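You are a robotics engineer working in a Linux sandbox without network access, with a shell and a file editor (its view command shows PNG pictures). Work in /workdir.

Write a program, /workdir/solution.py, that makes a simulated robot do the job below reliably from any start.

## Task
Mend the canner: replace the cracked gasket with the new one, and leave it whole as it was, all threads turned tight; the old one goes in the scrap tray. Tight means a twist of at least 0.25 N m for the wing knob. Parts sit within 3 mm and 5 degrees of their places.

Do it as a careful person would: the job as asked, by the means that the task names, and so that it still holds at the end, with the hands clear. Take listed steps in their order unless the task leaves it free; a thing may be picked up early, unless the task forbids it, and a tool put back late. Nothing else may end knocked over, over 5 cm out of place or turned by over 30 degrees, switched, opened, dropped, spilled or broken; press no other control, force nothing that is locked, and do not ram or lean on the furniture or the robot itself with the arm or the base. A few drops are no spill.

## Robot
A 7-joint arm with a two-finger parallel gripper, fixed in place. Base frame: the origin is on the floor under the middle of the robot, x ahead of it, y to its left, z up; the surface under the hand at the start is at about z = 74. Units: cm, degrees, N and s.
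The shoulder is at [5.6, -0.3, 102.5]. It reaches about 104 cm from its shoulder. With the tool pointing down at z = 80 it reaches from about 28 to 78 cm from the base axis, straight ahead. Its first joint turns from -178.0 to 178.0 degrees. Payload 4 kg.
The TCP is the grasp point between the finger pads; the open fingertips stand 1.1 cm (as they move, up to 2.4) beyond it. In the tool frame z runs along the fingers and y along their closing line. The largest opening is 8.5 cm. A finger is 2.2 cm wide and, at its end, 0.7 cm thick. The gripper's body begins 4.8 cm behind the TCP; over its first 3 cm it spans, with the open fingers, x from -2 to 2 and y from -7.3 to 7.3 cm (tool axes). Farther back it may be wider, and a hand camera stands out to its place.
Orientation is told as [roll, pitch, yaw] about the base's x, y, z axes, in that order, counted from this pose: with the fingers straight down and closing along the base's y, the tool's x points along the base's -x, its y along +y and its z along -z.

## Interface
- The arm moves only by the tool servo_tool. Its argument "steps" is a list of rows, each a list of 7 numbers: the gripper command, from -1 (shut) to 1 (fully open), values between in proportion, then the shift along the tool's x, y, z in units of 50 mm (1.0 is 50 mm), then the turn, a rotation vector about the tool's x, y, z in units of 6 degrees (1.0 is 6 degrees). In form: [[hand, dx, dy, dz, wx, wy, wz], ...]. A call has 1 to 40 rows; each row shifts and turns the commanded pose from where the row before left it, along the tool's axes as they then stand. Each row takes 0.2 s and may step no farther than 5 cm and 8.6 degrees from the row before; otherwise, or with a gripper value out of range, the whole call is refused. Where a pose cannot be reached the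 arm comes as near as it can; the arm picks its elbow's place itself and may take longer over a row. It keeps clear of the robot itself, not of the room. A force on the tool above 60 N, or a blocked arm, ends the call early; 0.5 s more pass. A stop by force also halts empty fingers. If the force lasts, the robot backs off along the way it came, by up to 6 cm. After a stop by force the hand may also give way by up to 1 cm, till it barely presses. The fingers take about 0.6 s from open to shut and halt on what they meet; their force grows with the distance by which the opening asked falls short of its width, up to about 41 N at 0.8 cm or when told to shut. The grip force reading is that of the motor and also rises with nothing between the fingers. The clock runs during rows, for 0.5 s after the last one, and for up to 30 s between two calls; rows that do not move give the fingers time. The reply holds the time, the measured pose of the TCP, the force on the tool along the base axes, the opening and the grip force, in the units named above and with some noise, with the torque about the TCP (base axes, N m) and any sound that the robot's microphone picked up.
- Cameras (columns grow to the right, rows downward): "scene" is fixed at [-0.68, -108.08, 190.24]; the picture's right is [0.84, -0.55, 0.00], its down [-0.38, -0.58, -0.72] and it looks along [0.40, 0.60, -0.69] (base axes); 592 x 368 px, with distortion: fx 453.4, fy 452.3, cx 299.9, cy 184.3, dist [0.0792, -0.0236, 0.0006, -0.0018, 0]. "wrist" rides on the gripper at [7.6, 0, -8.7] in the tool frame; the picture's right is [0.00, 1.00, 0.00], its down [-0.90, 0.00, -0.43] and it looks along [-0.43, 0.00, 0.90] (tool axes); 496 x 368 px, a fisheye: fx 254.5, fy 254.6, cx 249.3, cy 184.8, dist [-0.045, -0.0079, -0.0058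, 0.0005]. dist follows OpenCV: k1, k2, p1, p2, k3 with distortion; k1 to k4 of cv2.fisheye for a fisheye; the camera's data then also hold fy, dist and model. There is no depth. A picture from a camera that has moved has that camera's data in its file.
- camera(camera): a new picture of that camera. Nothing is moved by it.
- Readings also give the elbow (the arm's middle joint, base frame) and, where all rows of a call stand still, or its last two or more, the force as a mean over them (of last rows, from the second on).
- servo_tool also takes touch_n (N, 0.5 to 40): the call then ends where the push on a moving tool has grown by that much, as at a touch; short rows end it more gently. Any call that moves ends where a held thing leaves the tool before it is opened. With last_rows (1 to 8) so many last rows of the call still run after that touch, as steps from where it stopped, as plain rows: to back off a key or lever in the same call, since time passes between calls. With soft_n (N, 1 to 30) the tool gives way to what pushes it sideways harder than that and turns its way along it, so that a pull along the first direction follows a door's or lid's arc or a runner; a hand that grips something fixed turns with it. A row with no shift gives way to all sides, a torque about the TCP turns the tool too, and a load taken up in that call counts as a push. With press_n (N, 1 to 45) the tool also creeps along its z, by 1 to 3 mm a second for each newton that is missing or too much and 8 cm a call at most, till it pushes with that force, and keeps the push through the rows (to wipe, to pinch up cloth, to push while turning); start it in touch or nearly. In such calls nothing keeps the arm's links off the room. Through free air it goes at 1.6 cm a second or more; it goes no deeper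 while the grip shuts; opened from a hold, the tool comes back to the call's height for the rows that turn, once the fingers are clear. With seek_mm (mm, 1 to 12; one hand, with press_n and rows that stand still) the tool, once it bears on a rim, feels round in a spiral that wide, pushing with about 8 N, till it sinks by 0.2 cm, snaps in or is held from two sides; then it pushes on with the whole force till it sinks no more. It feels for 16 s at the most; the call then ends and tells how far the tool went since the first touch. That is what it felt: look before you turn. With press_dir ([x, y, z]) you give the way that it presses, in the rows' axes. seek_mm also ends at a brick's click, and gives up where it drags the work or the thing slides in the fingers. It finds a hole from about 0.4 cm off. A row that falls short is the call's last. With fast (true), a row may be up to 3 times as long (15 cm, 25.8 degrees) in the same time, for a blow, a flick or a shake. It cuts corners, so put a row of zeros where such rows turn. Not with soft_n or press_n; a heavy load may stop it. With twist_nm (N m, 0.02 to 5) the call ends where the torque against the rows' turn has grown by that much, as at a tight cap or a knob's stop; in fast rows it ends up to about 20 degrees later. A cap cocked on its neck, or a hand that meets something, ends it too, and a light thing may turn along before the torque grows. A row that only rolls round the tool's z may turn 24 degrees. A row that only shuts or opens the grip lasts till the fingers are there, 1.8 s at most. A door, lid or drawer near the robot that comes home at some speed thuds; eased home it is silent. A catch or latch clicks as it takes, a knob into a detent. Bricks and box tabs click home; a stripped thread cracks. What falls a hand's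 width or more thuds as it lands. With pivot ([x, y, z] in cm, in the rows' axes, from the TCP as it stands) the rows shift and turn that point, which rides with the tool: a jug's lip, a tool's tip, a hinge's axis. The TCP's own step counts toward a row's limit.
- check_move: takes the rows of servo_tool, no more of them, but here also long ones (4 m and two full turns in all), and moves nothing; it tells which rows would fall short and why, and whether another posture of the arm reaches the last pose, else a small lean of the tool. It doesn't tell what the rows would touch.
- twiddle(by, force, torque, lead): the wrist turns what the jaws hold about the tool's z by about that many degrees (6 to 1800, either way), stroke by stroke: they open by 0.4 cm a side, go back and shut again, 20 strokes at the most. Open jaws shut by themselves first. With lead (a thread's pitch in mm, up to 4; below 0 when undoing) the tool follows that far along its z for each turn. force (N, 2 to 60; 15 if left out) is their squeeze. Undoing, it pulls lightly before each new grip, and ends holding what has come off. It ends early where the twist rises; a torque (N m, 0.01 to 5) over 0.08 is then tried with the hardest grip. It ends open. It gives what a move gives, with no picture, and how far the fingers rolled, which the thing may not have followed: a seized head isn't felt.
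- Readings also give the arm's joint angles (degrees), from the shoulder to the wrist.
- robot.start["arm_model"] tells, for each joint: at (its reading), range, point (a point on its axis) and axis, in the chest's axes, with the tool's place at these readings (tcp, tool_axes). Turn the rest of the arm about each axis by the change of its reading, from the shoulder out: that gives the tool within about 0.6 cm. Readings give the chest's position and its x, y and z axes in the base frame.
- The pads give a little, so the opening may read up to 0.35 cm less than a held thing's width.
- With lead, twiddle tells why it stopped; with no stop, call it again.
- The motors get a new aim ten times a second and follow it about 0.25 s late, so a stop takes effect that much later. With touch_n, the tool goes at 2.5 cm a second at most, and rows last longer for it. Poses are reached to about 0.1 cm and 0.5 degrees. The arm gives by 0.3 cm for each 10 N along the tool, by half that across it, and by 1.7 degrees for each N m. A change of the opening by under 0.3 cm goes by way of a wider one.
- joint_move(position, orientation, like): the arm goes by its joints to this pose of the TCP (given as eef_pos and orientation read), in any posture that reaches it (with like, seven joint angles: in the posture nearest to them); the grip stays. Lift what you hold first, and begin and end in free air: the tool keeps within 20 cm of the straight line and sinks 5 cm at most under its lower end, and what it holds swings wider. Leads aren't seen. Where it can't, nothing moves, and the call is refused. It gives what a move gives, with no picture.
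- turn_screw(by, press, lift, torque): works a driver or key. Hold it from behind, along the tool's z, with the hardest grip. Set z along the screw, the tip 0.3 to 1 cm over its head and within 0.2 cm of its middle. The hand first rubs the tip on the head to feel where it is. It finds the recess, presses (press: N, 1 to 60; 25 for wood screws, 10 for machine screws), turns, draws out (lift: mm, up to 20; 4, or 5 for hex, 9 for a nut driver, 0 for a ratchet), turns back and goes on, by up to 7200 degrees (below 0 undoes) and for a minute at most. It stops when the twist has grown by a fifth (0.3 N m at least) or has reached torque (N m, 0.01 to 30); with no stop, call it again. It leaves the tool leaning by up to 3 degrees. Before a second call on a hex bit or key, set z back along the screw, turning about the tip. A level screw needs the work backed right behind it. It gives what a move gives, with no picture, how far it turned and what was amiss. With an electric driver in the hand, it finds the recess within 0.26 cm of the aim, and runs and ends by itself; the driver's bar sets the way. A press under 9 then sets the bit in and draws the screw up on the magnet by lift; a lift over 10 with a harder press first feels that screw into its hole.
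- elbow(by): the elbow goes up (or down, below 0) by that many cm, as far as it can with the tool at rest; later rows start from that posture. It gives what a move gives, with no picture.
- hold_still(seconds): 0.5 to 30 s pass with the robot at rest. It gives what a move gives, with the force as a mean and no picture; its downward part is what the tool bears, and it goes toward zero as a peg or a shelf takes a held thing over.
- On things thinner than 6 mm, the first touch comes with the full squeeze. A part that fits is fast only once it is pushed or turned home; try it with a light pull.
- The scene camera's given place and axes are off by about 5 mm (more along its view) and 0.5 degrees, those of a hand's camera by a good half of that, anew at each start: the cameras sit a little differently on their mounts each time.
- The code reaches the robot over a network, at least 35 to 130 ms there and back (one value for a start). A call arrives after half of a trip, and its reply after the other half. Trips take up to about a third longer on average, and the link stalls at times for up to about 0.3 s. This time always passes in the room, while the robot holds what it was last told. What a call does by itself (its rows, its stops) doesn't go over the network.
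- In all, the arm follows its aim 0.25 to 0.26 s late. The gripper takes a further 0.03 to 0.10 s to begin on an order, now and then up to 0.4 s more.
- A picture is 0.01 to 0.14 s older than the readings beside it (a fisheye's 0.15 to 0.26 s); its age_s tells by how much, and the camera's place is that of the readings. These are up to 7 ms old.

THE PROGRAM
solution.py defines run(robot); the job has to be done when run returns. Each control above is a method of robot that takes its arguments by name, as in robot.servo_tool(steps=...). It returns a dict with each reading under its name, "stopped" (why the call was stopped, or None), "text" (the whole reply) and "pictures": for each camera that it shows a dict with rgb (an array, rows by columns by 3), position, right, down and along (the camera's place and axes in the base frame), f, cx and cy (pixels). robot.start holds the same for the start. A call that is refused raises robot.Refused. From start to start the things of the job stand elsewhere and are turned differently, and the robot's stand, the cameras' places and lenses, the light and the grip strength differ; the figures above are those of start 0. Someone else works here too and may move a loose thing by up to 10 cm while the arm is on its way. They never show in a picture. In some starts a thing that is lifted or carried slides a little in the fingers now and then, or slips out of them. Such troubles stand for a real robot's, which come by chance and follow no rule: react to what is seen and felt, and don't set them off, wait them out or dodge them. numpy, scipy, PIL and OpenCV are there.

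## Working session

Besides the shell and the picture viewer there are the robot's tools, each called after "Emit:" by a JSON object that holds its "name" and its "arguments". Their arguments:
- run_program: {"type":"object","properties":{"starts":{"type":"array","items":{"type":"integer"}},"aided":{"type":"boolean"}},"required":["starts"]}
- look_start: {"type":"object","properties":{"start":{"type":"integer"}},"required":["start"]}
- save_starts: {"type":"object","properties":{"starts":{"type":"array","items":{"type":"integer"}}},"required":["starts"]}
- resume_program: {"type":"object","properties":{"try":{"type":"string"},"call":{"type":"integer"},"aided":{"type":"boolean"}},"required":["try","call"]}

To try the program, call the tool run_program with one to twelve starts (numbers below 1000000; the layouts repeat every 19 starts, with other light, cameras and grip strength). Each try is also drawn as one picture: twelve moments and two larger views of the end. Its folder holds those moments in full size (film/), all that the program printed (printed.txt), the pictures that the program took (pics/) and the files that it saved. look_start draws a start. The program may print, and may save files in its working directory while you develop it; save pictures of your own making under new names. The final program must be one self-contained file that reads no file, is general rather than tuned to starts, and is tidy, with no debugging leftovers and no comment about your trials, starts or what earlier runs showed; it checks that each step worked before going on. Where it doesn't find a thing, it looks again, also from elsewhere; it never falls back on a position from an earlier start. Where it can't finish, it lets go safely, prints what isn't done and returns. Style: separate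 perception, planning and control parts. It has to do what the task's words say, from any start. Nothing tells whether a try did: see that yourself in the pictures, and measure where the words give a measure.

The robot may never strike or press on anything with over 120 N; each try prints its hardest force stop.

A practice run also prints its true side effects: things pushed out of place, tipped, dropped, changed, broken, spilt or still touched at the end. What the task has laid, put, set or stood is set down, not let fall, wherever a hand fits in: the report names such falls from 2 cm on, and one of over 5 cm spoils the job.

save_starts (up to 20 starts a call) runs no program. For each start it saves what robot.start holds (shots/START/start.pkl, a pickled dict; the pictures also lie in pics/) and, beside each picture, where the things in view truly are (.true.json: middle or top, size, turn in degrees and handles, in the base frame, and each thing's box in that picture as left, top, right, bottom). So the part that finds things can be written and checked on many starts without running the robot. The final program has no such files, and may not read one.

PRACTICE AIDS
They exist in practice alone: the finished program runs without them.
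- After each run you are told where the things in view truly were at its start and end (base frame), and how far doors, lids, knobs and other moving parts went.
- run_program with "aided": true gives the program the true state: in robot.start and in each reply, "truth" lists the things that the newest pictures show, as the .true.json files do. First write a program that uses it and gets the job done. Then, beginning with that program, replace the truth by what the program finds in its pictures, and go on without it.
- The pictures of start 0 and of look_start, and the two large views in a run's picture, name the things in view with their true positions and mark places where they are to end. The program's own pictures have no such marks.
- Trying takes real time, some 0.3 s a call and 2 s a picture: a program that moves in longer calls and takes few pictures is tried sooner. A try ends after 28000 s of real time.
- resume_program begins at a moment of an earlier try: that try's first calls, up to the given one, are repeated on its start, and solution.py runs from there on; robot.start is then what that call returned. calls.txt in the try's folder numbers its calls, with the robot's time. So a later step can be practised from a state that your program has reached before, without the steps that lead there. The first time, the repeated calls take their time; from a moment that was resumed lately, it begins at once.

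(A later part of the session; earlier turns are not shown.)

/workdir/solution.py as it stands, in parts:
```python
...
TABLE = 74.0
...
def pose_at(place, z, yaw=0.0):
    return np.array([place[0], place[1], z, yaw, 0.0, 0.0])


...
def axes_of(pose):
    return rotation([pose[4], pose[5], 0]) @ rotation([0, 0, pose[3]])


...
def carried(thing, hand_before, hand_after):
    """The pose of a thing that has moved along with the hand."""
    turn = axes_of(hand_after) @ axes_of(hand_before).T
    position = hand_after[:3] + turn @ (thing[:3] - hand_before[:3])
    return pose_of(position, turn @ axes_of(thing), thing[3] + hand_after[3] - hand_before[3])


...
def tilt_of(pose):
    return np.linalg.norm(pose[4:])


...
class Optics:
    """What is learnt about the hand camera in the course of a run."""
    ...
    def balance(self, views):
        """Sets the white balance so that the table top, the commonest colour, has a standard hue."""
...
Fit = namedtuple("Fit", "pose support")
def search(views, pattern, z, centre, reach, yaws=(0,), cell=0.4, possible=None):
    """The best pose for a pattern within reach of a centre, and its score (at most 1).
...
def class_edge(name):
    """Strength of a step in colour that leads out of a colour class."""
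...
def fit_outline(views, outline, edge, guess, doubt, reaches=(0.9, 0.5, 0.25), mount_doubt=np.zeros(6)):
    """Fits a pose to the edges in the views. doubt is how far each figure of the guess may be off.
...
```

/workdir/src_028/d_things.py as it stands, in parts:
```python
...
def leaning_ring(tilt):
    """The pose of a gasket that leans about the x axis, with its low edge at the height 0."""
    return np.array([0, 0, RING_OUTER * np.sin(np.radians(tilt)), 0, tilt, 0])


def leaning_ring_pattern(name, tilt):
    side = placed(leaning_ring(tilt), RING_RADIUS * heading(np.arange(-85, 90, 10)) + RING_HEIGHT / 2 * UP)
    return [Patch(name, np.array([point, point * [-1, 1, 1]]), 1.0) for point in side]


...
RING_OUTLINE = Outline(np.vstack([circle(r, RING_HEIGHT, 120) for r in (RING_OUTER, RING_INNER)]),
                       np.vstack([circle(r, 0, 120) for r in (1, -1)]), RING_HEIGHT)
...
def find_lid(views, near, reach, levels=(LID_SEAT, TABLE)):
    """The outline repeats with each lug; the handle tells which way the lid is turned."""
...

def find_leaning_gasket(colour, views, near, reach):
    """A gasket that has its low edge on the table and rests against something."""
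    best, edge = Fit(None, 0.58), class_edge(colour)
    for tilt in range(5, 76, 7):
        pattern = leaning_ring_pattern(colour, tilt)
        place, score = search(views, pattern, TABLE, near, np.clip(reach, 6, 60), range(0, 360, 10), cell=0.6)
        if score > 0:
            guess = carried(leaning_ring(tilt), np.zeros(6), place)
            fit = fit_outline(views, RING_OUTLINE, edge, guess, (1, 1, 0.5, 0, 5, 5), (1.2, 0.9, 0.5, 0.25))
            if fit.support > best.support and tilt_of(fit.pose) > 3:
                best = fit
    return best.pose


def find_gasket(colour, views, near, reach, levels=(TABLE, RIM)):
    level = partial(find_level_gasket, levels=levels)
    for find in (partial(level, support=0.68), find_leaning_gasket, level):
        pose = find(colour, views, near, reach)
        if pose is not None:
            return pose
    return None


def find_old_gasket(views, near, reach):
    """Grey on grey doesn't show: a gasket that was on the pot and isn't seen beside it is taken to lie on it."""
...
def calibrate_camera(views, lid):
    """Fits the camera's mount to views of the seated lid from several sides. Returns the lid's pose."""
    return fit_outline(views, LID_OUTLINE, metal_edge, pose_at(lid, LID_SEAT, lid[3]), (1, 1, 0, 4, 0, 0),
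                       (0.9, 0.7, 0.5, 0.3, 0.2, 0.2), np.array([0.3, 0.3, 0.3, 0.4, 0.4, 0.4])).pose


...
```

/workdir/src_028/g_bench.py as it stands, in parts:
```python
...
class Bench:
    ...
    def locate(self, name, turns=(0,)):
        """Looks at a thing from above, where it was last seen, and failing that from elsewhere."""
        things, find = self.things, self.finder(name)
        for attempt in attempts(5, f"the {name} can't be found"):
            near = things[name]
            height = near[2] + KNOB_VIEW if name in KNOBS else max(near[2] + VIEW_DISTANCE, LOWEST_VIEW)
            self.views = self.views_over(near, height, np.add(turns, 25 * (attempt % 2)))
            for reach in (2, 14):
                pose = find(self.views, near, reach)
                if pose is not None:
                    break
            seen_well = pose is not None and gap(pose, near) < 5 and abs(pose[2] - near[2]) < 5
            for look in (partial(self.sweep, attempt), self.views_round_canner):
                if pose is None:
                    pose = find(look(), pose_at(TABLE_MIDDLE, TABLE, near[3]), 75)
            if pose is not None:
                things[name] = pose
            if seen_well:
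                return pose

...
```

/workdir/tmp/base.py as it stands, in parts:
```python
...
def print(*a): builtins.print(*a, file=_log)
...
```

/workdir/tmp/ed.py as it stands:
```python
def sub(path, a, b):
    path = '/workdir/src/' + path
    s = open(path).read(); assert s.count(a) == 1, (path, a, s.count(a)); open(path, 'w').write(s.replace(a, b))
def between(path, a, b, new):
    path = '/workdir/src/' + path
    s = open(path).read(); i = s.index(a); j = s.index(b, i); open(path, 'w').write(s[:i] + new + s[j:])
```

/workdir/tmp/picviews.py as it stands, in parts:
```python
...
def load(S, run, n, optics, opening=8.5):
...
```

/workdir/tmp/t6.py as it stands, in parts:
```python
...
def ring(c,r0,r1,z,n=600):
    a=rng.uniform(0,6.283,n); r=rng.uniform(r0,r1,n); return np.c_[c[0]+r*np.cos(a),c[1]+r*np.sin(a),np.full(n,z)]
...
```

View /workdir/tmp/o.png

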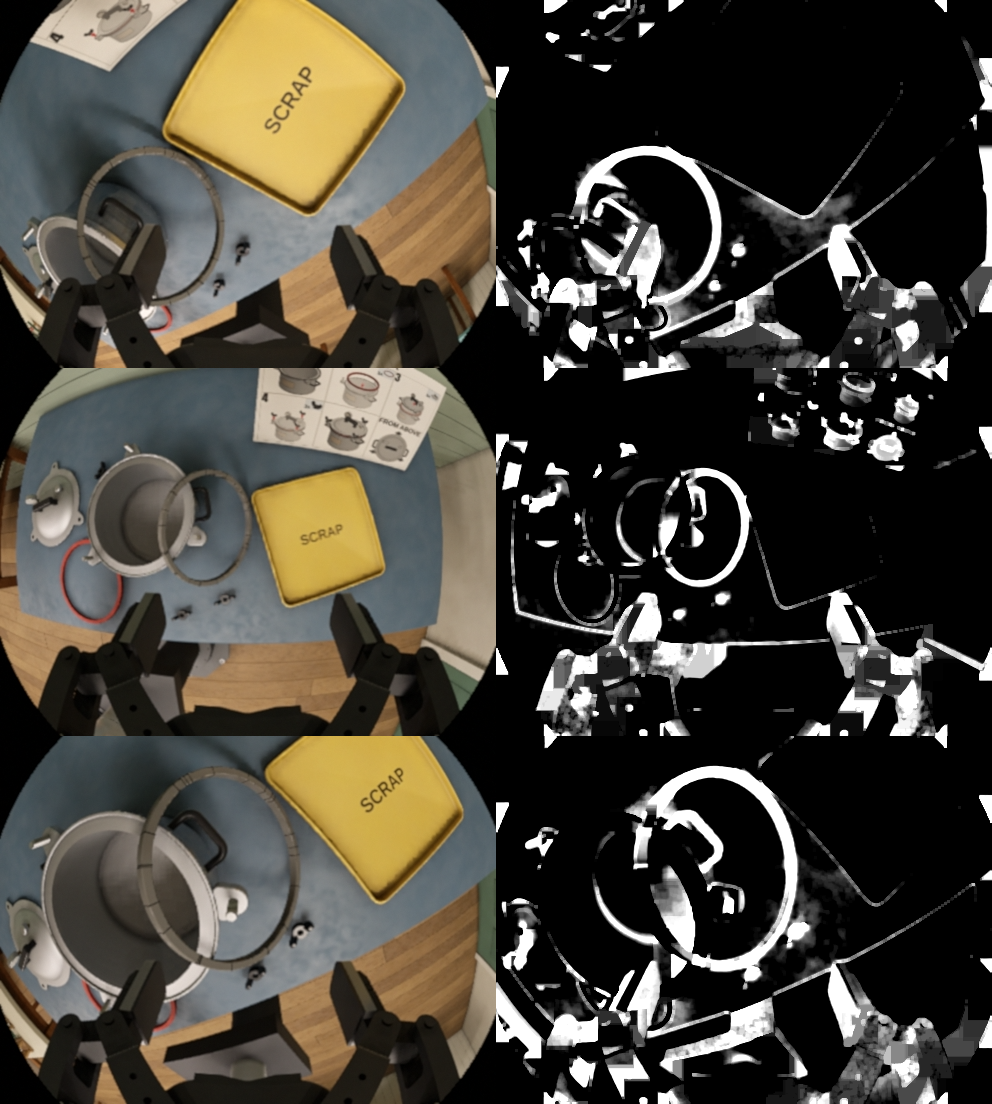

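```bash
cd /workdir && cat tmp/ev.py | head -60; for r in 020 021 022 023 024 025; do echo == $r; python3 tmp/ev.py $r 2>&1 | grep -i "start\|drop\|lose" | cut -c1-200 | head -40; done
```

```text
import re,sys,glob,math
for d in sorted(glob.glob(f'/workdir/runs/{sys.argv[1]}_*')):
    step=''; last={}; out=[]; n=''; held=None; sweeps=0
    for l in open(d+'/log.txt'):
        s=l.strip()
        if s.startswith('STEP'): step=s[5:].split(' at call')[0]
        m=re.match(r'#(\d+)',s)
        if m: n=m[1]
        ev=None
        if s.startswith('!'): ev=s
        if re.match(r'< (take|close_in|put|start_thread|lower_lid|fetch_knob|slide_canner) False',s): ev=s
        m=re.match(r'< look_at_load (\S+)',s)
        if m and float(m[1])>0.35: ev=s
        m=re.match(r'< set_down (\S+)',s)
        if m and abs(float(m[1]))>0.45: ev=s
        if 'heard' in s or 'SHORT' in s and 'el0' not in s: ev=re.sub(r' p=.* g=\S+','',s)[:120]
        if 'STOP<' in s and not re.search('torque grew|force on the tool changed',s): ev=s[:30]+s[s.index('STOP<'):]
        if s.startswith('TRUE'):
            t=[x for x in re.findall(r'\w+\([^)]*T\d+\)',s) if int(re.search(r'T(\d+)',x)[1])>2]
            if t and t!=last.get('t'): ev='TILT '+' '.join(t)
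            last['t']=t
        if s.startswith('END'): ev=s
        if ev and (not out or out[-1][2]!=ev): out.append((step[:14],n,ev))
    print('==',d.split('/')[-1])
    for o in out[:int(sys.argv[2]) if len(sys.argv)>2 else 14]: print('   ',*o)
== 020
== 020_start38
    lay the new ga 310 < close_in False
== 020_start41
    take the knobs 226 ! lift: Dropped
== 020_start43
== 020_start44
== 020_start45
== 020_start46
== 020_start47
== 020_start48
    put the lid ba 320 ! lift: Dropped
== 020_start49
== 020_start50
    set the lid as 266 ! lift: Dropped
    set the lid as 272 < close_in False
    set the lid as 277 < close_in False
    set the lid as 282 < close_in False
== 020_start51
== 020_start52
    set the lid as 261 ! lift: Dropped
    set the lid as 267 < close_in False
== 021
== 021_start41
    drop test 240 TILT knob(61.5,-12.0,88.6,67,T90)
    drop test 251 END left [] t 567.9 calls 251 pics 45
== 021_start43
    drop test 172 TILT knob(51.8,5.6,88.8,40,T90)
    drop test 234 TILT knob(51.8,5.6,88.8,40,T90) knob(49.3,-15.8,89.0,48,T38)
    drop test 246 END left [] t 569.7 calls 246 pics 45
== 021_start44
    drop test 229 TILT knob(36.8,31.2,88.9,-43,T117)
    drop test 241 END left [] t 580.4 calls 241 pics 45
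== 021_start45
    drop test 166 #166 se7 t=405.4 heard=thud j=[-31,24,-50,96,19,69,72] NEW {'heard'}
    drop test 168 TILT knob(43.7,-30.7,73.2,24,T90)
    drop test 231 #231 se7 t=566.8 heard=thud j=[-32,55,-64,50,47,95,67]
    drop test 233 TILT knob(43.7,-30.7,73.2,24,T90) knob(62.8,-26.4,73.2,55,T90)
    drop test 244 END left [] t 584.2 calls 244 pics 45
== 021_start46
    drop test 167 #167 se7 t=410.1 heard=thud j=[-8,58,-68,44,52,100,68] NEW {'heard'}
    drop test 244 END left [] t 580.4 calls 244 pics 45
== 021_start47
    drop test 248 END left [] t 594.1 calls 248 pics 45
== 021_start48
    drop test 103 #103 se7 t=251.7 heard=thud j=[-26,58,-67,44,52,99,68] NEW {'heard'}
    drop test 170 TILT knob(46.3,-1.9,88.6,93,T36)
    drop test 233 TILT knob(46.3,-1.9,88.6,93,T36) knob(50.5,-22.9,88.6,66,T37)
    drop test 245 END left [] t 571.2 calls 245 pics 45
== 021_start49
    drop test 248 END left [] t 596.8 calls 248 pics 45
== 021_start53
    drop test 102 #102 se7 t=263.2 heard=thud j=[-3,59,-66,43,53,98,69] NEW {'heard'}
    drop test 104 TILT knob(75.5,19.6,73.2,32,T90)
    drop test 223 #223 se7 t=554.6 heard=thud j=[-13,19,-43,98,14,68,75]
    drop test 225 TILT knob(75.5,19.6,73.2,32,T90) knob(39.7,35.3,73.2,-22,T121)
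    drop test 237 END left [] t 575.0 calls 237 pics 45
== 021_start54
    drop test 234 #234 se7 t=573.0 heard=thud j=[-24,58,-64,44,50,97,69] NEW {'heard'}
    drop test 236 TILT knob(53.0,-25.0,73.2,-4,T90)
    drop test 247 END left [] t 592.9 calls 247 pics 45
== 021_start55
    drop test 246 END left [] t 575.1 calls 246 pics 45
== 022
== 022_start41
    drop test 103 #103 se7 t=253.3 heard=thud j=[-7,59,-64,39,52,99,71] NEW {'heard'}
    drop test 105 TILT knob(74.6,-0.3,73.2,24,T121)
    drop test 113 ! plan_awkward_grip: Trouble the hand can't get at the first knob
    drop test 113 ! right_knob: Trouble the hand can't get at the first knob
    drop test 164 #164 se7 t=422.0 heard=thud j=[-44,33,-72,97,33,74,57]
    drop test 167 TILT knob(74.6,-0.3,73.2,24,T121) knob(38.2,1.3,73.2,-65,T121)
    drop test 186 TILT knob(74.6,-0.3,73.2,24,T121) knob(41.4,-20.0,73.2,137,T120)
    drop test 192 TILT knob(74.6,-0.3,73.2,24,T121) knob(41.4,-20.0,73.2,137,T121)
    drop test 210 TILT knob(74.6,-0.3,73.2,24,T121) knob(39.7,-21.3,73.2,-31,T119)
    drop test 216 TILT knob(74.6,-0.3,73.2,24,T121) knob(39.7,-21.4,73.2,-31,T121)
    drop test 233 TILT knob(74.6,-0.3,73.2,24,T121) knob(49.4,-25.1,74.0,84,T26)
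    drop test 239 TILT knob(74.6,-0.3,73.2,24,T121)
    drop test 292 TILT knob(74.6,-0.3,73.2,24,T121) knob(65.3,-12.2,88.6,49,T37)
    drop test 306 #306 se18 t=878.9 SHORT<row 14 (row 14: joint 6 at its end (1 is at the shoulder); short by 0.6 cm and 2.0 degrees)> j=[
== 022_start43
    drop test 107 #107 se7 t=251.0 heard=thud j=[-16,58,-56,34,46,100,74] NEW {'heard'}
    drop test 181 TILT knob(49.6,4.5,88.7,45,T35)
    drop test 198 TILT knob(57.8,23.3,73.3,143,T24)
    drop test 262 #262 se7 t=688.5 heard=thud j=[-55,36,-60,85,32,77,62]
    drop test 264 TILT knob(44.2,-31.4,73.2,-3,T121)
    drop test 317 TILT knob(45.9,-27.1,73.2,-35,T120)
    drop test 323 TILT knob(46.0,-27.1,73.2,-35,T121)
    drop test 341 TILT knob(45.8,-27.2,73.2,-33,T121)
    drop test 365 TILT knob(45.9,-27.2,73.2,-33,T120)
    drop test 371 TILT knob(45.9,-27.1,73.2,-33,T121)
    drop test 390 TILT knob(46.0,-27.2,73.2,-34,T120)
    drop test 396 TILT knob(46.0,-27.2,73.2,-34,T121)
    drop test 415 TILT knob(45.8,-27.2,73.2,-34,T121)
    drop test 440 TILT knob(46.0,-27.1,73.2,-35,T120)
== 022_start44
    drop test 102 #102 se7 t=252.1 heard=thud j=[18,58,-66,43,52,98,69] NEW {'heard'}
    drop test 171 ! locate: Trouble the first knob can't be found
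    drop test 171 ! right_knob: Trouble the first knob can't be found
    drop test 226 #226 se7 t=606.2 heard=thud, thud, thud j=[38,57,-65,45,50,98,68]
    drop test 228 TILT knob(43.8,75.8,-0.8,-23,T90)
    drop test 270 ! locate: Trouble the second knob can't be found
    drop test 270 ! right_knob: Trouble the second knob can't be found
    drop test 320 #320 se7 t=885.8 heard=thud, thud j=[0,33,-72,95,32,76,57]
    drop test 416 ! locate: Trouble the third knob can't be found
== 023
== 023_start57
== 023_start58
== 023_start59
    lay the new ga 302 < close_in False
== 023_start60
== 023_start61
== 023_start69
== 023_start70
    screw the knob 472 < start_thread False
== 023_start71
== 023_start72
    screw the knob 445 ! bring: Dropped
    screw the knob 445 ! start_thread: Dropped
== 023_start73
== 023_start74
== 023_start75
== 024
== 024_start62
    put the old ga 282 ! bring: Dropped
    put the old ga 282 ! put: Dropped
    lay the new ga 302 ! bring: Dropped
    lay the new ga 302 ! put: Dropped
    lay the new ga 319 ! bring: Dropped
    lay the new ga 319 ! put: Dropped
    put the lid ba 375 ! bring: Dropped
    put the lid ba 375 ! lower_lid: Dropped
== 024_start63
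    set the lid as 266 ! bring: Dropped
    set the lid as 266 ! put: Dropped
    set the lid as 266 ! put_away: Dropped
    put the old ga 286 ! bring: Dropped
    put the old ga 286 ! put: Dropped
    put the old ga 298 ! bring: Dropped
    put the old ga 298 ! put: Dropped
== 024_start64
    put the old ga 281 ! bring: Dropped
    put the old ga 281 ! put: Dropped
== 024_start65
    put the old ga 285 ! bring: Dropped
    put the old ga 285 ! put: Dropped
    put the old ga 293 < close_in False
    put the old ga 306 ! bring: Dropped
    put the old ga 306 ! put: Dropped
    put the old ga 314 < close_in False
== 024_start66
    set the lid as 261 ! bring: Dropped
    set the lid as 261 ! put: Dropped
    set the lid as 261 ! put_away: Dropped
    put the old ga 281 ! bring: Dropped
    put the old ga 281 ! put: Dropped
== 024_start67
    put the old ga 284 ! bring: Dropped
    put the old ga 284 ! put: Dropped
    lay the new ga 304 ! bring: Dropped
    lay the new ga 304 ! put: Dropped
    lay the new ga 321 ! bring: Dropped
    lay the new ga 321 ! put: Dropped
== 025
== 025_start100
== 025_start101
== 025_start102
== 025_start103
== 025_start104
== 025_start105
== 025_start106
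== 025_start107
== 025_start108
== 025_start109
== 025_start110
== 025_start111
    take the knobs 221 ! bring: Dropped
    take the knobs 221 ! put: Dropped
    take the knobs 221 ! put_away: Dropped
```

```bash
cd /workdir && cat build.sh tmp/trace.py; ls tmp/*.py; cat src/e_right.py
```

```text
#!/bin/bash
# build.sh [dev [extra file]]
cd /workdir
cat src/[a-z]_*.py > solution.py
if [ "$1" = dev ]; then cat tmp/trace.py >> solution.py; [ -n "$2" ] && cat "$2" >> solution.py; fi
python3 -c "import ast,sys; ast.parse(open('solution.py').read())" && wc -l solution.py


# ---------------- development tracing (not part of the final program) ----------------
import builtins, faulthandler, os, pickle, time, traceback
np.set_printoptions(precision=2, suppress=True, linewidth=250)
_log = open('log.txt', 'w', buffering=1)
_S = dict(n=0, truth=[], last=None, depth=0, pics=0, job=None)
def log(*a): builtins.print(*a, file=_log)
def _fmt(x):
    if isinstance(x, np.ndarray): return np.array2string(x, separator=',').replace(' ', '').replace('\n', '') if x.size <= 18 else f'array{x.shape}'
    if isinstance(x, (float, np.floating)): return f'{x:.2f}'
    if isinstance(x, View): return f'v{x.number}'
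    if isinstance(x, Fit): return f'Fit({_fmt(x.pose)} sup={x.support:.2f})'
    if isinstance(x, (Outline, Patch)): return type(x).__name__
    if isinstance(x, (list, tuple)): return '[' + ' '.join(_fmt(y) for y in x[:6]) + ']'
    if isinstance(x, (str, int, bool, np.bool_, type(None))): return str(x)
    return '.'
def _brief(r):
    ab = {'clock': 't', 'eef_pos': 'p', 'orientation': 'o', 'wrist_force': 'F', 'mean force': 'mF', 'ft_torque': 'T', 'opening': 'w', 'finger_force': 'g'}
    s = ' '.join(f'{ab[k]}={str(r[k]).replace(" ", "")}' for k in ab if r.get(k) is not None)
    for k in r:
        if 'sound' in k or 'heard' in k or 'since' in k: s += f' {k}={r[k]}'
        if k.startswith('out of reach'): s += f' SHORT<{r[k]}>'
    s += ' j=' + str([round(a) for a in r['joint angles']]).replace(' ', '')
    return s + (f' STOP<{r["stopped"][:75]}>' if r.get('stopped') else '')
def _truth(r):
    out = []
    for t in r.get('truth') or []:
        if 'centre' in t:
            c = np.array(t['centre'], float)
            if t['name'] in ('canner lid', 'canner pot'): c = c - 1.5 * heading(t['yaw'] + 90.0)
            out.append(f"{t['name'].split()[-1][:4] if t['name'] != 'cracked gasket' else 'old'}({c[0]:.1f},{c[1]:.1f},{t['foot_top_z'][0]},{t['yaw']:.0f}{',T' + str(t['tilt']) if t.get('tilt') else ''})")
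    return ' '.join(out)
class _Robot:
    def __init__(s, robot):
        s._r, s.Refused = robot, robot.Refused
        s.start = robot.start if 'eef_pos' in robot.start else robot.hold_still(seconds=0.5)
        _S['last'] = s.start; _S['keys'] = set(s.start); _S['tr'] = ''
    def __getattr__(s, name):
        def call(**kw):
            faulthandler.dump_traceback_later(400, exit=True, file=_log)
            r = getattr(s._r, name)(**kw)
            _S['n'] += 1
            if name == 'camera':
                _S['pics'] += 1
                pic = dict(r['pictures'][kw['camera']]); pic.pop('rgb')
                _S['pic'] = dict(r, state={k: v for k, v in _S['last'].items() if k != 'truth'})
            else: _S['last'] = r
            new = set(r) - _S['keys']; _S['keys'] |= new
            log(f"{'  ' * _S['depth']}#{_S['n']}", f"v{_S['pics']}" if name == 'camera' else f"{name[:2]}{len(kw.get('steps', []))}",
                *[f'{k}={v}' for k, v in kw.items() if k not in ('steps', 'camera', 'position', 'orientation', 'like')], _brief(r) if name != 'camera' else '', ('NEW ' + str(new)) if new else '')
            t = _truth(r)
            if t and (name == 'camera' or r.get('stopped')): log(f"{'  ' * _S['depth']}   TRUE", t)
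            return r
        return call
def _traced(f, label, quiet=False):
    def g(*a, **k):
        if not quiet: log(f"{'  ' * _S['depth']}> {label}", *[_fmt(x) for x in a if _fmt(x) != '.'], *[f'{n}={_fmt(x)}' for n, x in k.items()])
        _S['depth'] += not quiet; t0 = time.process_time()
        try: r = f(*a, **k)
        except BaseException as e:
            _S['depth'] -= not quiet; log(f"{'  ' * _S['depth']}! {label}: {type(e).__name__} {e}"); raise
        _S['depth'] -= not quiet
        if quiet: log(f"{'  ' * _S['depth']}= {label}", *[_fmt(x) for x in a if _fmt(x) != '.' and 'Patch' not in _fmt(x)][:(1 if label == 'fit_knob' else 4)], '->', _fmt(r), f'({time.process_time() - t0:.1f}s)' if time.process_time() - t0 > 0.5 else '')
        elif r is not None: log(f"{'  ' * _S['depth']}< {label}", _fmt(r))
        return r
    return g
for _n in ('search', 'fit_outline', 'fit_knob', 'plan_work_place', 'plan_knob_rest', 'plan_gasket_move', 'plan_gasket_rest', 'plan_escape', 'plan_knob_grip', 'plan_awkward_grip', 'plan_righting', 'plan_leaning_gasket_move'):
    globals()[_n] = _traced(globals()[_n], _n, True)
for _c, _skip in ((Job, ('perform', 'minding_slips')), (Stud, ('_regrip',)), (Bench, ('go', 'finder', 'back_out', 'hand_for', 'hold', 'check_grip', 'views_over', 'sweep', 'rise', 'map_table'))):
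    for _n, _f in list(vars(_c).items()):
        if callable(_f) and _n not in _skip and _n != '__init__': setattr(_c, _n, _traced(_f, _n))
_look = Arm.look
def _look_saving(self):
    v = _look(self); v.number = _S['pics']
    pickle.dump(dict(_S['pic'], mount=self.optics.mount, gains=self.optics.gains), open(f"v{v.number}.pkl", 'wb'))
    return v
Arm.look = _look_saving
_calibrate = calibrate_camera
def calibrate_camera(views, lid):
    r = _calibrate(views, lid); log('MOUNT', views[0].optics.mount, 'gains', views[0].optics.gains); return r
def _perform(self):
    _S['job'] = self
    while self.steps:
        log(f"STEP {self.steps[0][0]} at call {_S['n']} t={_S['last']['clock']}")
        if self.scene is not None:
            for v in self.home_views + self.bench.views: v._maps = {}
            pickle.dump(dict(left=len(self.steps), things=self.things, maps=(self.scene.bare, self.scene.grid, self.scene._footing, self.scene._strangers), optics=vars(self.arm.optics), aim=self.arm.aim,
                             home=self.home, home_views=[v.number for v in self.home_views]), open(f"state{_S['n']}.pkl", 'wb'))
        self.steps[0][1]()
        self.steps.pop(0)
Job.perform = _perform
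_run = run
def run(robot):
    faulthandler.dump_traceback_later(400, exit=True, file=_log)
    try: _run(_Robot(robot))
    except BaseException:
        log(traceback.format_exc()); raise
    finally: faulthandler.cancel_dump_traceback_later()
    log('END', 'left', [n for n, _ in _S['job'].steps], 't', _S['last']['clock'], 'calls', _S['n'], 'pics', _S['pics'])
tmp/base.py
tmp/cam.py
tmp/dev.py
tmp/drops.py
tmp/ed.py
tmp/ev.py
tmp/mont.py
tmp/names.py
tmp/picviews.py
tmp/show.py
tmp/solution_028.py
tmp/solution_before_batch.py
tmp/t1.py
tmp/t10.py
tmp/t11.py
tmp/t112.py
tmp/t12.py
tmp/t13.py
tmp/t14.py
tmp/t15.py
tmp/t16.py
tmp/t17.py
tmp/t18.py
tmp/t2.py
tmp/t3.py
tmp/t30.py
tmp/t31.py
tmp/t32.py
tmp/t33.py
tmp/t34.py
tmp/t35.py
tmp/t36.py
tmp/t37.py
tmp/t38.py
tmp/t39.py
tmp/t4.py
tmp/t40.py
tmp/t41.py
tmp/t42.py
tmp/t43.py
tmp/t44.py
tmp/t5.py
tmp/t50.py
tmp/t51.py
tmp/t52.py
tmp/t53.py
tmp/t54.py
tmp/t55.py
tmp/t56.py
tmp/t57.py
tmp/t6.py
tmp/t60.py
tmp/t61.py
tmp/t62.py
tmp/t63.py
tmp/t64.py
tmp/t65.py
tmp/t66.py
tmp/t67.py
tmp/t7.py
tmp/t8.py
tmp/t9.py
tmp/trace.py
tmp/x_drop.py
tmp/x_resume.py
tmp/x_slip.py
tmp/x_tight.py


# =============================================================================
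# Planning: things that have fallen, or that the upright hand can't get at
# =============================================================================

PITCH_RANGE = (-35, 60)     # of the hand, about its closing line; above 0 the camera comes on top
RIGHTS_ITSELF = 43          # a knob that is let go with less tilt falls upright
PAD_HALF_WIDTH, FINGER_PLAY = 1.1, 1.3
OVERHEAD = TALL + 5

Grip = namedtuple("Grip", "cost hand width")


def pitched(position, yaw, pitch):
    return np.array([*position[:3], yaw, *(pitch * heading(yaw + 90)[:2])])


def hand_spheres(opening):
    """The gripper, the camera and the wrist as spheres (x, y, z, radius) in the hand's frame."""
    half, tip = opening / 2, -fingertip_depth(opening)
    pad = box(np.linspace(-1, 1, 5) * PAD_HALF_WIDTH, (half, half + 0.7), (tip, tip + 1.2, tip + 2.4))
    side = np.vstack([np.pad(pad, ((0, 0), (0, 1))), [0, half + 0.6, tip + 3.4, 1.1], [0, half + 1.4, tip + 5, 1.7],
                      [0, 2.0, 7, 2.4], [0, 5.0, 7, 2.4]])
    return np.vstack([side, side * [1, -1, 1, 1], [-7.8, 0, 10, 4], [[0, 0, z, 5.2] for z in range(13, 34, 4)]])


class Obstacles:
    """All that a leaning hand has to keep clear of, but for the thing that it is after."""

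    def __init__(self, scene, name):
        things = [discs_at(kind_of(other), pose, True)
                  for other, pose in scene.things.items() if other not in (name, *KNOBS)]
        knobs = [discs_at("knob", knob) for knob in scene.other_knobs(name)]
        table, robot = [0, 0, np.inf, 0, TABLE], [*SHOULDER[:2], 10, 0, SHOULDER[2] + 10]
        self.scene, self.discs = scene, np.vstack(things + knobs + [table, robot])

    def allow(self, hand, opening):
        spheres = hand_spheres(opening)
        centres = placed(hand, spheres[:, :3])
        z = centres[:, 2:]
        apart = np.max([gap(centres[:, None], self.discs) - self.discs[:, 2],
                        z - self.discs[:, 4], self.discs[:, 3] - z], axis=0).min(axis=1)
        from_strangers = np.maximum(self.scene.to_strangers(centres), z[:, 0] - TALL)
        return (np.minimum(apart, from_strangers) >= spheres[:, 3]).all()

    def way_to(self, hand, width, slant):
        """Poses that lead down and then along the fingers, for the length slant, to the hand's pose; or None."""
        before = np.array([*placed(hand, slant * UP), *hand[3:]])
        way = [leaning_out(raised(before, shortfall(before[2], OVERHEAD))), before, hand]
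        if not (in_reach(hand) and in_reach(before) and self.allow(hand, width)):
            return None
        poses = np.vstack([line(hand, before, 1.0), line(before, way[0], 3.0)])
        return way if all(self.allow(leaning_out(pose), width + FINGER_PLAY) for pose in poses) else None


def over_ground(hand, knob, width):
    """How far the lowest points of the knob and of the fingers are above the table."""
    fingertips = box((-PAD_HALF_WIDTH, PAD_HALF_WIDTH), (0,), (-fingertip_depth(width),))
    return placed(knob, KNOB_POINTS)[:, 2].min() - TABLE, placed(hand, fingertips)[:, 2].min() - TABLE


def righting(hand, knob, width):
    """The hand's pitch that brings a held knob nearest to upright, and how much it then lacks, in degrees."""
    x, _, z = axes_of(hand).T @ axes_of(knob)[:, 2]
    pitch = np.clip(np.degrees(np.arctan2(-x, z)), *PITCH_RANGE)
    end = pitched(hand, hand[3], pitch)
    righted = carried(knob, hand, end)
    knob_height, finger_height = over_ground(end, righted, width)
    return pitch, tilt_of(righted) + 60 * excess(knob_height, finger_height)


def pinch(points, along, tip):
    """How pads that are centred at x = along and end at z = tip would close on points along y.

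    Returns the middle and the width of the hold, and a measure of how unsure it is; or None.
    """
    depth = np.minimum(PAD_HALF_WIDTH - np.abs(points[:, 0] - along), points[:, 2] - tip)
    if depth.max() < 0.3:
        return None
    narrow, held, wide = (points[depth > margin] for margin in (0.2, 0, -0.2))
    low, high = held[:, 1].min(), held[:, 1].max()
    left, right = held[held[:, 1] < low + 0.08][:, ::2], held[held[:, 1] > high - 0.08][:, ::2]
    skew = gap(left[:, None], right).min() / max(high - low, 0.1)
    doubt = np.ptp(wide[:, 1]) - np.ptp(narrow[:, 1])
    return ((low + high) / 2, high - low, 3 * skew + 6 * doubt) if skew < 0.4 and doubt < 0.3 else None


def knob_grips(knob):
    """Yields the ways of holding a knob with the closing line level. Those that can stand it up cost less."""
    middle, points = middle_of(knob), placed(knob, KNOB_POINTS)
    for turn, pitch in itertools.product(range(0, 360, 15), (-35, -25, -12, 0, 12, 25, 35, 45)):
        frame = pitched(middle, facing(knob, bearing(axes_of(knob)[:, 0]) + turn, 360), pitch)
        wrist = abs(frame[3] - azimuth(knob) - 180)
        own, (rise, _, upright) = (points - middle) @ axes_of(frame), axes_of(frame)[2]
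        for along, lift in itertools.product((-1.0, -0.5, 0, 0.5, 1.0), (0.05, 0.45, 0.9)):
            tip = (points[:, 2].min() + lift - middle[2] - along * rise + PAD_HALF_WIDTH * abs(rise)) / upright
            hold = pinch(own, along, tip)
            if hold is not None and hold[1] > 1.5 and wrist < 145:
                across, width, unsure = hold
                hand = pitched(placed(frame, [along, across, tip + fingertip_depth(width)]), frame[3], pitch)
                final_pitch, lack = righting(hand, knob, width)
                effort = 0.1 * excess(lack, 12) + 0.01 * abs(final_pitch) if lack < RIGHTS_ITSELF else 8
                yield Grip(unsure + effort + 0.015 * abs(pitch) + 0.004 * wrist, hand, width)


def plan_awkward_grip(scene, name, failed):
    """The hand's way to the best grip at a knob that isn't like the failed ones, and the width of the hold."""
    obstacles = Obstacles(scene, name)

    def cost(grip):
        return grip.cost + 3 * sum(np.linalg.norm((grip.hand - hand)[3:]) < 20 for hand in failed)

    for grip in sorted(knob_grips(scene.things[name]), key=cost):
        for slant in (4.5, 15):
            way = obstacles.way_to(grip.hand, grip.width, slant)
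            if way is not None:
                return way, grip.width
    raise Trouble(f"the hand can't get at the {name}")


def plan_righting(scene, name, knob, hand, width):
    """The hand's way for setting a held knob on a free part of the table.

    It comes to stand if the hand can pitch far enough. If not, it is laid where the hand can lean to a better grip.
    """
    obstacles = Obstacles(scene, name)
    pitch, lack = righting(hand, knob, width)
    stands = lack < RIGHTS_ITSELF
    if not stands:
        pitch = hand[4:] @ heading(hand[3] + 90)[:2]

    def invites_better_grip(laid):
        yaw = facing(laid, bearing(axes_of(laid)[:, 2]) + 180, 360)
        better = pitched(pose_at(middle_of(laid), TABLE + KNOB_GRIP), yaw, PITCH_RANGE[0])
        return abs(yaw - azimuth(laid) - 180) < 100 and obstacles.way_to(better, width, 4.5) is not None

    places = scene.places(TABLE, (0,), (40, 66), 6.0, spacing=3)
    room = scene.room("knob", places, (name,))
    cost = 0.05 * gap(places, knob) + shortfall(room, 9) + shortfall(scene.footing(places), 12)
    for place in places[room > 3][np.argsort(cost[room > 3])]:
        for turn in (0, 25, -25) if stands else (0, 45, -45, 90, -90, 120, -120):
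            end = pitched(place, azimuth(place) + 180 + turn, pitch)
            end = raised(end, 0.1 - min(over_ground(end, carried(knob, hand, end), width)))
            way = obstacles.way_to(end, width, 0)
            if way is not None and (stands or invites_better_grip(carried(knob, hand, end))):
                return way
    raise Trouble(f"there is no room for the {name}")


def plan_leaning_gasket_move(scene, name, goal):
    """The hand's way to a grip at a leaning gasket, and the gasket's pose when it is laid down at the goal.

    The hand leans with the gasket, but for a pitch about its closing line.
    """
    ring, obstacles = scene.things[name], Obstacles(scene, name)
    level = pose_at(ring, ring[2], ring[3])
    takes, (puts, put_cost) = ring_grips(scene, name, level)[0], ring_grips(scene, name, goal)
    options = []
    for take, pitch in itertools.product(range(len(takes)), (0, 15, -15, 30, -30)):
        hand = carried(takes[take], level, ring)
        hand = twisted(hand, placed(hand, (RING_HEIGHT / 2 - RING_GRIP) * UP), pitch * axes_of(hand)[:, 1])
        wrist = abs(hand[3] - azimuth(hand) - 180)
        cost = 0.1 * excess(tilt_of(hand), 20) + 0.05 * abs(pitch) + 0.01 * wrist + 0.3 * shortfall(hand[2], TABLE + 7)
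        if wrist < 125 and tilt_of(hand) < 50:
            options.append((cost, take, hand))
    for _, take, hand in sorted(options, key=lambda option: option[0]):
        way = obstacles.way_to(hand, RING_WIDTH + FINGER_PLAY, 4.5)
        for put in np.argsort(put_cost) if way is not None else ():
            laid = pose_at(goal, goal[2], ring[3] + puts[put, 3] - takes[take, 3])
            same_side = (take + put) % 2 == 0
            if same_side and np.isfinite(put_cost[put]) and in_reach(raised(carried(hand, ring, laid), 3)):
                return way, laid
    raise Trouble(f"the hand can't get at the {name}")
```

```bash
cd /workdir && cat tmp/dev.py tmp/t66.py tmp/t67.py tmp/x_resume.py tmp/x_slip.py tmp/ed.py; grep -h "find_leaning\|plan_leaning" runs/027*/log.txt | head -20
```

```text
import sys, glob, pickle, json, os, time
import numpy as np
np.set_printoptions(precision=2, suppress=True, linewidth=200)
G = {}
for f in sorted(glob.glob('/workdir/src/[a-e]_*.py')): exec(compile(open(f).read(), f, 'exec'), G)
globals().update({k: v for k, v in G.items() if not k.startswith('__')})
def hand_of(s):
    R = Rotation.from_euler('xyz', s['orientation'], degrees=True).as_matrix()
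    return pose_of(s['eef_pos'], R, 180)
def V(path, optics):
    r = pickle.load(open(f'/workdir/runs/{path}.pkl', 'rb'))
    pic = r['pictures']['wrist']
    if 'state' in r: h, w = hand_of(r['state']), r['state']['opening']
    else: h, w = hand_from_pic(pic), 8.5
    v = View(pic, optics, h, w); v.truth = r.get('truth', []); return v
def hand_from_pic(pic):
    A = np.array([pic['right'], pic['down'], pic['along']]); T = np.array([[0, 1, 0], [-0.9032, 0, -0.4293], [-0.4293, 0, 0.9032]])
    R = Rotation.from_matrix(A.T @ T).as_matrix()
    return pose_of(np.array(pic['position']) - R @ [7.6, 0, -8.7], R @ TOOL_DOWN, 180)
def tr(v, name):
    return [np.array([*t['centre'], t['yaw']]) for t in v.truth if t['name'] == name]
def save(ims, cols, path='/workdir/tmp/a.png', sc=1):
    ims = [np.clip(i if i.ndim == 3 else np.dstack([i * 255] * 3), 0, 255).astype(np.uint8) for i in ims]
    h = max(i.shape[0] for i in ims); w = max(i.shape[1] for i in ims)
    ims = [cv2.copyMakeBorder(i, 0, h - i.shape[0], 0, w - i.shape[1], 0) for i in ims]
    while len(ims) % cols: ims.append(ims[0] * 0)
    im = np.vstack([np.hstack(ims[i:i + cols]) for i in range(0, len(ims), cols)])
    if sc != 1: im = cv2.resize(im, None, fx=sc, fy=sc, interpolation=cv2.INTER_AREA if sc < 1 else cv2.INTER_CUBIC)
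    cv2.imwrite(path, im[:, :, ::-1])
def classes(v):
    im = np.dstack([v.map('red') * 255 + v.map('yellow') * 230 + v.map('metal') * 170, v.map('yellow') * 230 + v.map('metal') * 170 + v.map('dark') * 60, v.map('blue') * 220 + v.map('metal') * 170])
    return im * (0.4 + 0.6 * v.clear[..., None])
def outlined(v):
    im = v.map('rgb').copy(); e = cv2.morphologyEx(v.clear, cv2.MORPH_GRADIENT, np.ones((2, 2))) > 0; im[e] = (0, 255, 0); return im
from t60 import *
fo = G['fit_outline']; sup = []
G['fit_outline'] = lambda *a, **k: (lambda r: (sup.append(round(float(r.support), 2)), r)[1])(fo(*a, **k))
def show(run, ns, near, reach, colour='band'):
    sup.clear(); t0 = time.time(); p = find_gasket(colour, [load(run, n) for n in ns], near, reach)
    print(run, ns, p, sup, f'{time.time() - t0:.1f}s')
for ns in ([52, 53, 54, 55], [56, 57, 58], [60, 61, 62, 63]): show('027_start68', ns, pose_at((55, 0), TABLE), 75)
show('024_start64', [48, 49, 50, 51], pose_at((55, 0), TABLE), 75)
show('024_start66', [50, 51, 52, 53], pose_at((55, 0), TABLE), 75)
show('024_start80', [48, 49, 50, 51], pose_at((55, 0), TABLE), 75)
# where the false leaning fits lie, in the normal flow's view of the open pot
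from t60 import *
import re
fo = G['fit_outline']; fits = []
G['fit_outline'] = lambda *a, **k: (lambda r: (fits.append(r) if a[1] is RING_OUTLINE else None, r)[1])(fo(*a, **k))
for f in sorted(glob.glob('/workdir/runs/02[0357]_*/log.txt')):
    run = f.split('/')[-2]; L = [l.strip() for l in open(f)]
    i = next((i for i, l in enumerate(L) if l.startswith('> locate old gasket')), None)
    if i is None: continue
    n = int(next(re.match(r'#\d+ v(\d+)', x).group(1) for x in L[i:] if re.match(r'#\d+ v(\d+)', x)))
    r = next(x for x in L[i:] if x.startswith('< locate [')); was = arr(r[r.index('[') + 1:-1]); fits.clear()
    p = find_old_gasket([load(run, n)], was, 2)
    far = [x.support for x in fits if gap(x.pose, was) > 7]
    print(run[:3] + run[9:], f'{gap(p, was):.2f} z{p[2]:.0f} far {max(far, default=0):.2f}', end=' | ', flush=True)


def restore(job, path):
    st = pickle.load(open(path, 'rb'))
    job.things.update(st['things']); vars(job.arm.optics).update(st['optics'])
    job.bench.scene = Scene(st['maps'][1], st['maps'][0], job.things)
    job.arm.aim = st['aim']; job.home = st['home']; job.home_views = []
    job.steps = job.steps[-st['left']:]


# lets go of gaskets and the lid at a chance moment of the carry
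_follow = Arm.follow
def _slipping(self, poses, opening=None, stride=3.8, turn=MOST_TURN):
    job = _S['job']; name = job.bench.load; step = job.steps[0][0] if job.steps else ''
    rng = _S.setdefault('rng', np.random.default_rng(int(abs(job.home[0] * 1000)) + SEED)) if job.home is not None else None
    count = _S.setdefault('drops', {})
    if name in ('lid', 'old gasket', 'new gasket') and stride == 2.8 and count.get(step, 0) < MOST.get(step, 0) and gap(poses[-1], self.aim) > 8:
        count[step] = count.get(step, 0) + 1
        if rng.uniform() < CHANCE.get(step, 1):
            motion = self.motion()
            for pose in poses:
                if not np.allclose(leaning_out(pose), motion.pose, atol=0.02): motion.to(pose, stride, turn).wait()
            n = int(rng.integers(2, len(motion.rows) - 2))
            part = self.motion()
            for aim, _ in motion.aims[:n]: part.step(aim)
            self.run(part.wait()); log('DROPPED', name, job.bench.load_pose)
            self.run(self.motion().fingers(4.5).wait().wait().wait())
            raise Dropped()
    return _follow(self, poses, opening, stride, turn)
Arm.follow = _slipping
SEED = 1
MOST = {'set the lid aside': 1, 'put the old gasket in the scrap tray': 2, 'lay the new gasket on the pot': 2, 'put the lid back on': 2}
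CHANCE = {'set the lid aside': 0.25}
_init = Job.__init__
def _new_init(self, robot):
    _init(self, robot); self.steps = self.steps[:6]
Job.__init__ = _new_init
def sub(path, a, b):
    path = '/workdir/src/' + path
    s = open(path).read(); assert s.count(a) == 1, (path, a, s.count(a)); open(path, 'w').write(s.replace(a, b))
def between(path, a, b, new):
    path = '/workdir/src/' + path
    s = open(path).read(); i = s.index(a); j = s.index(b, i); open(path, 'w').write(s[:i] + new + s[j:])
      = plan_leaning_gasket_move new gasket [58.03,-3.02,87.5,-129.76,0.,0.] -> [[[39.58,-0.8,107.,139.57,-15.31,-15.67] [39.58,-0.8,89.58,139.57,-15.31,-15.67] [40.79,-1.97,85.4,139.57,-15.31,-15.67]] [58.03,-3.02,87.5,250.,0.,0.]] 
      = plan_leaning_gasket_move new gasket [58.02,-3.01,87.5,-129.85,0.,0.] -> [[[40.3,-0.91,107.,139.18,-17.87,-16.31] [40.3,-0.91,89.97,139.18,-17.87,-16.31] [41.54,-2.27,85.87,139.18,-17.87,-16.31]] [58.02,-3.01,87.5,250.,0.,0.]] 
      = plan_leaning_gasket_move old gasket [41.16,-54.3,74.4,3.,0.,0.] -> [[[35.12,16.31,107.,243.17,19.09,2.97] [35.12,16.31,90.8,243.17,19.09,2.97] [34.89,17.78,86.56,243.17,19.09,2.97]] [41.16,-54.3,74.4,280.,0.,0.]] 
```

```bash
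cd /workdir && cat tmp/t60.py; nproc; PYTHONPATH=tmp python3 - <<'E'
from ed import *
between('d_things.py','def find_leaning_gasket','def find_gasket','''def views_facing(views, ring):
    """The views that don't show a ring nearly edge-on."""
    sights = np.array([view.place - ring[:3] for view in views])
    openness = np.abs(sights @ axes_of(ring)[:, 2]) / np.linalg.norm(sights, axis=1)
    return [view for view, share in zip(views, openness) if share > 0.5]


def find_leaning_gasket(colour, views, near, reach):
    """A gasket that has its low edge on the table and rests against something."""
    best, edge = Fit(None, 0.58), class_edge(colour)
    for tilt, view in itertools.product(range(5, 76, 7), views):
        pattern = leaning_ring_pattern(colour, tilt)
        place, score = search([view], pattern, TABLE, near, np.clip(reach, 6, 60), range(0, 360, 10), cell=0.6)
        guess = carried(leaning_ring(tilt), np.zeros(6), place)
        facing = views_facing(views, guess)
        if score > 0 and facing:
            fit = fit_outline(facing, RING_OUTLINE, edge, guess, (1, 1, 0.5, 0, 5, 5), (1.2, 0.9, 0.5, 0.25))
            if fit.support > best.support and tilt_of(fit.pose) > 3:
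                best = fit
    return best.pose


''')
sub('g_bench.py','            for reach in (2, 14):','            for reach in (2, 14, 30):')
E
./build.sh
cat > tmp/t112.py <<'E'
import sys,time; sys.path[:0]=['.','tmp']
import solution as S, numpy as np, picviews as P, cv2
np.set_printoptions(precision=2,suppress=True)
run='028_start112'
o=S.Optics()
first=[P.load(S,run,n,o) for n in (4,6,8,11)]
o.balance(first)
vs=[P.load(S,run,n,o) for n in (53,55,58,60)]
lid=S.find_lid(vs,S.pose_at((56,-11),S.LID_SEAT,-80),5)
S.calibrate_camera(vs,lid)
fo=S.fit_outline; sup=[]
S.fit_outline=lambda *a,**k:(lambda r:(sup.append(round(float(r.support),2)),r)[1])(fo(*a,**k))
for names,near,reach in (((339,),(52,-41),30),((342,344,346,348),(55,0),75),((353,355,357),(55,0),75),((362,364,366,369),(55,0),75),((382,385,387,389),(55,0),75),((359,),(52,-41),30)):
    vs=[P.load(S,run,n,o) for n in names]; t=time.time(); sup.clear()
    print(names,vs[0].hand,S.find_old_gasket(vs,S.pose_at(near,S.TABLE),reach),sorted(sup)[-6:],round(time.time()-t,1),flush=True)
E
python3 tmp/t112.py
```

```text
import sys; sys.path.insert(0,'/workdir/tmp')
from drops import *
CASES = [('024_start63', 49, 'cracked gasket'), ('024_start63', 59, 'gasket'), ('024_start64', 46, 'cracked gasket'), ('024_start65', 46, 'cracked gasket'),
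         ('024_start65', 50, 'cracked gasket'), ('024_start66', 48, 'cracked gasket'), ('024_start68', 57, 'cracked gasket'), ('024_start76', 53, 'gasket'),
         ('024_start78', 47, 'cracked gasket'), ('024_start79', 57, 'gasket'), ('024_start80', 46, 'cracked gasket')]
def true_of(v, name): return next((t for t in v.truth if t['name'] == name), None)
if __name__ == '__main__':
    ims = []
    for run, n, name in CASES:
        v = load(run, n + 1); t = true_of(v, name)
        print(run, n, [(k, np.round(load(run, k).hand[:4]).tolist()) for k in range(n, n + 4)], t and (t['centre'], t['tilt']))
        ims.append(v.map('rgb'))
    save(ims, 4)
2
2176 solution.py
(339,) [ 53.8  -42.56 100.88 138.28  -0.18  -0.18] [ 53.38 -24.67  82.44 350.    47.34  -9.68] [0.8, 0.83, 0.86, 0.86, 0.86, 0.89] 1.6
(342, 344, 346, 348) [ 46.08 -32.07 119.94 180.15  -0.1  -25.1 ] [ 53.49 -24.54  82.17 350.    48.13  -8.54] [0.22, 0.34, 0.34, 0.77, 0.82, 0.84] 12.6
(353, 355, 357) [ 51.72 -25.35 100.87 150.98   0.02   0.04] [ 53.38 -24.65  82.38 350.    47.84  -9.21] [0.33, 0.45, 0.57, 0.79, 0.79, 0.8] 10.2
(362, 364, 366, 369) [ 42.15 -24.05 119.87 180.04   0.11 -25.04] [ 53.44 -24.69  82.31 350.    48.73  -8.83] [0.35, 0.41, 0.44, 0.8, 0.83, 0.84] 10.9
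(382, 385, 387, 389) [ 50.13 -39.1  119.89 180.06   0.04 -25.05] [ 53.42 -24.83  82.26 350.    51.27  -8.98] [0.27, 0.72, 0.75, 0.76, 0.76, 0.78] 11.1
(359,) [ 53.57 -42.96 100.87 163.    -0.04  -0.3 ] [ 53.46 -24.47  82.24 350.    46.55  -9.82] [0.68, 0.69, 0.74, 0.76, 0.77, 0.77] 1.6
```

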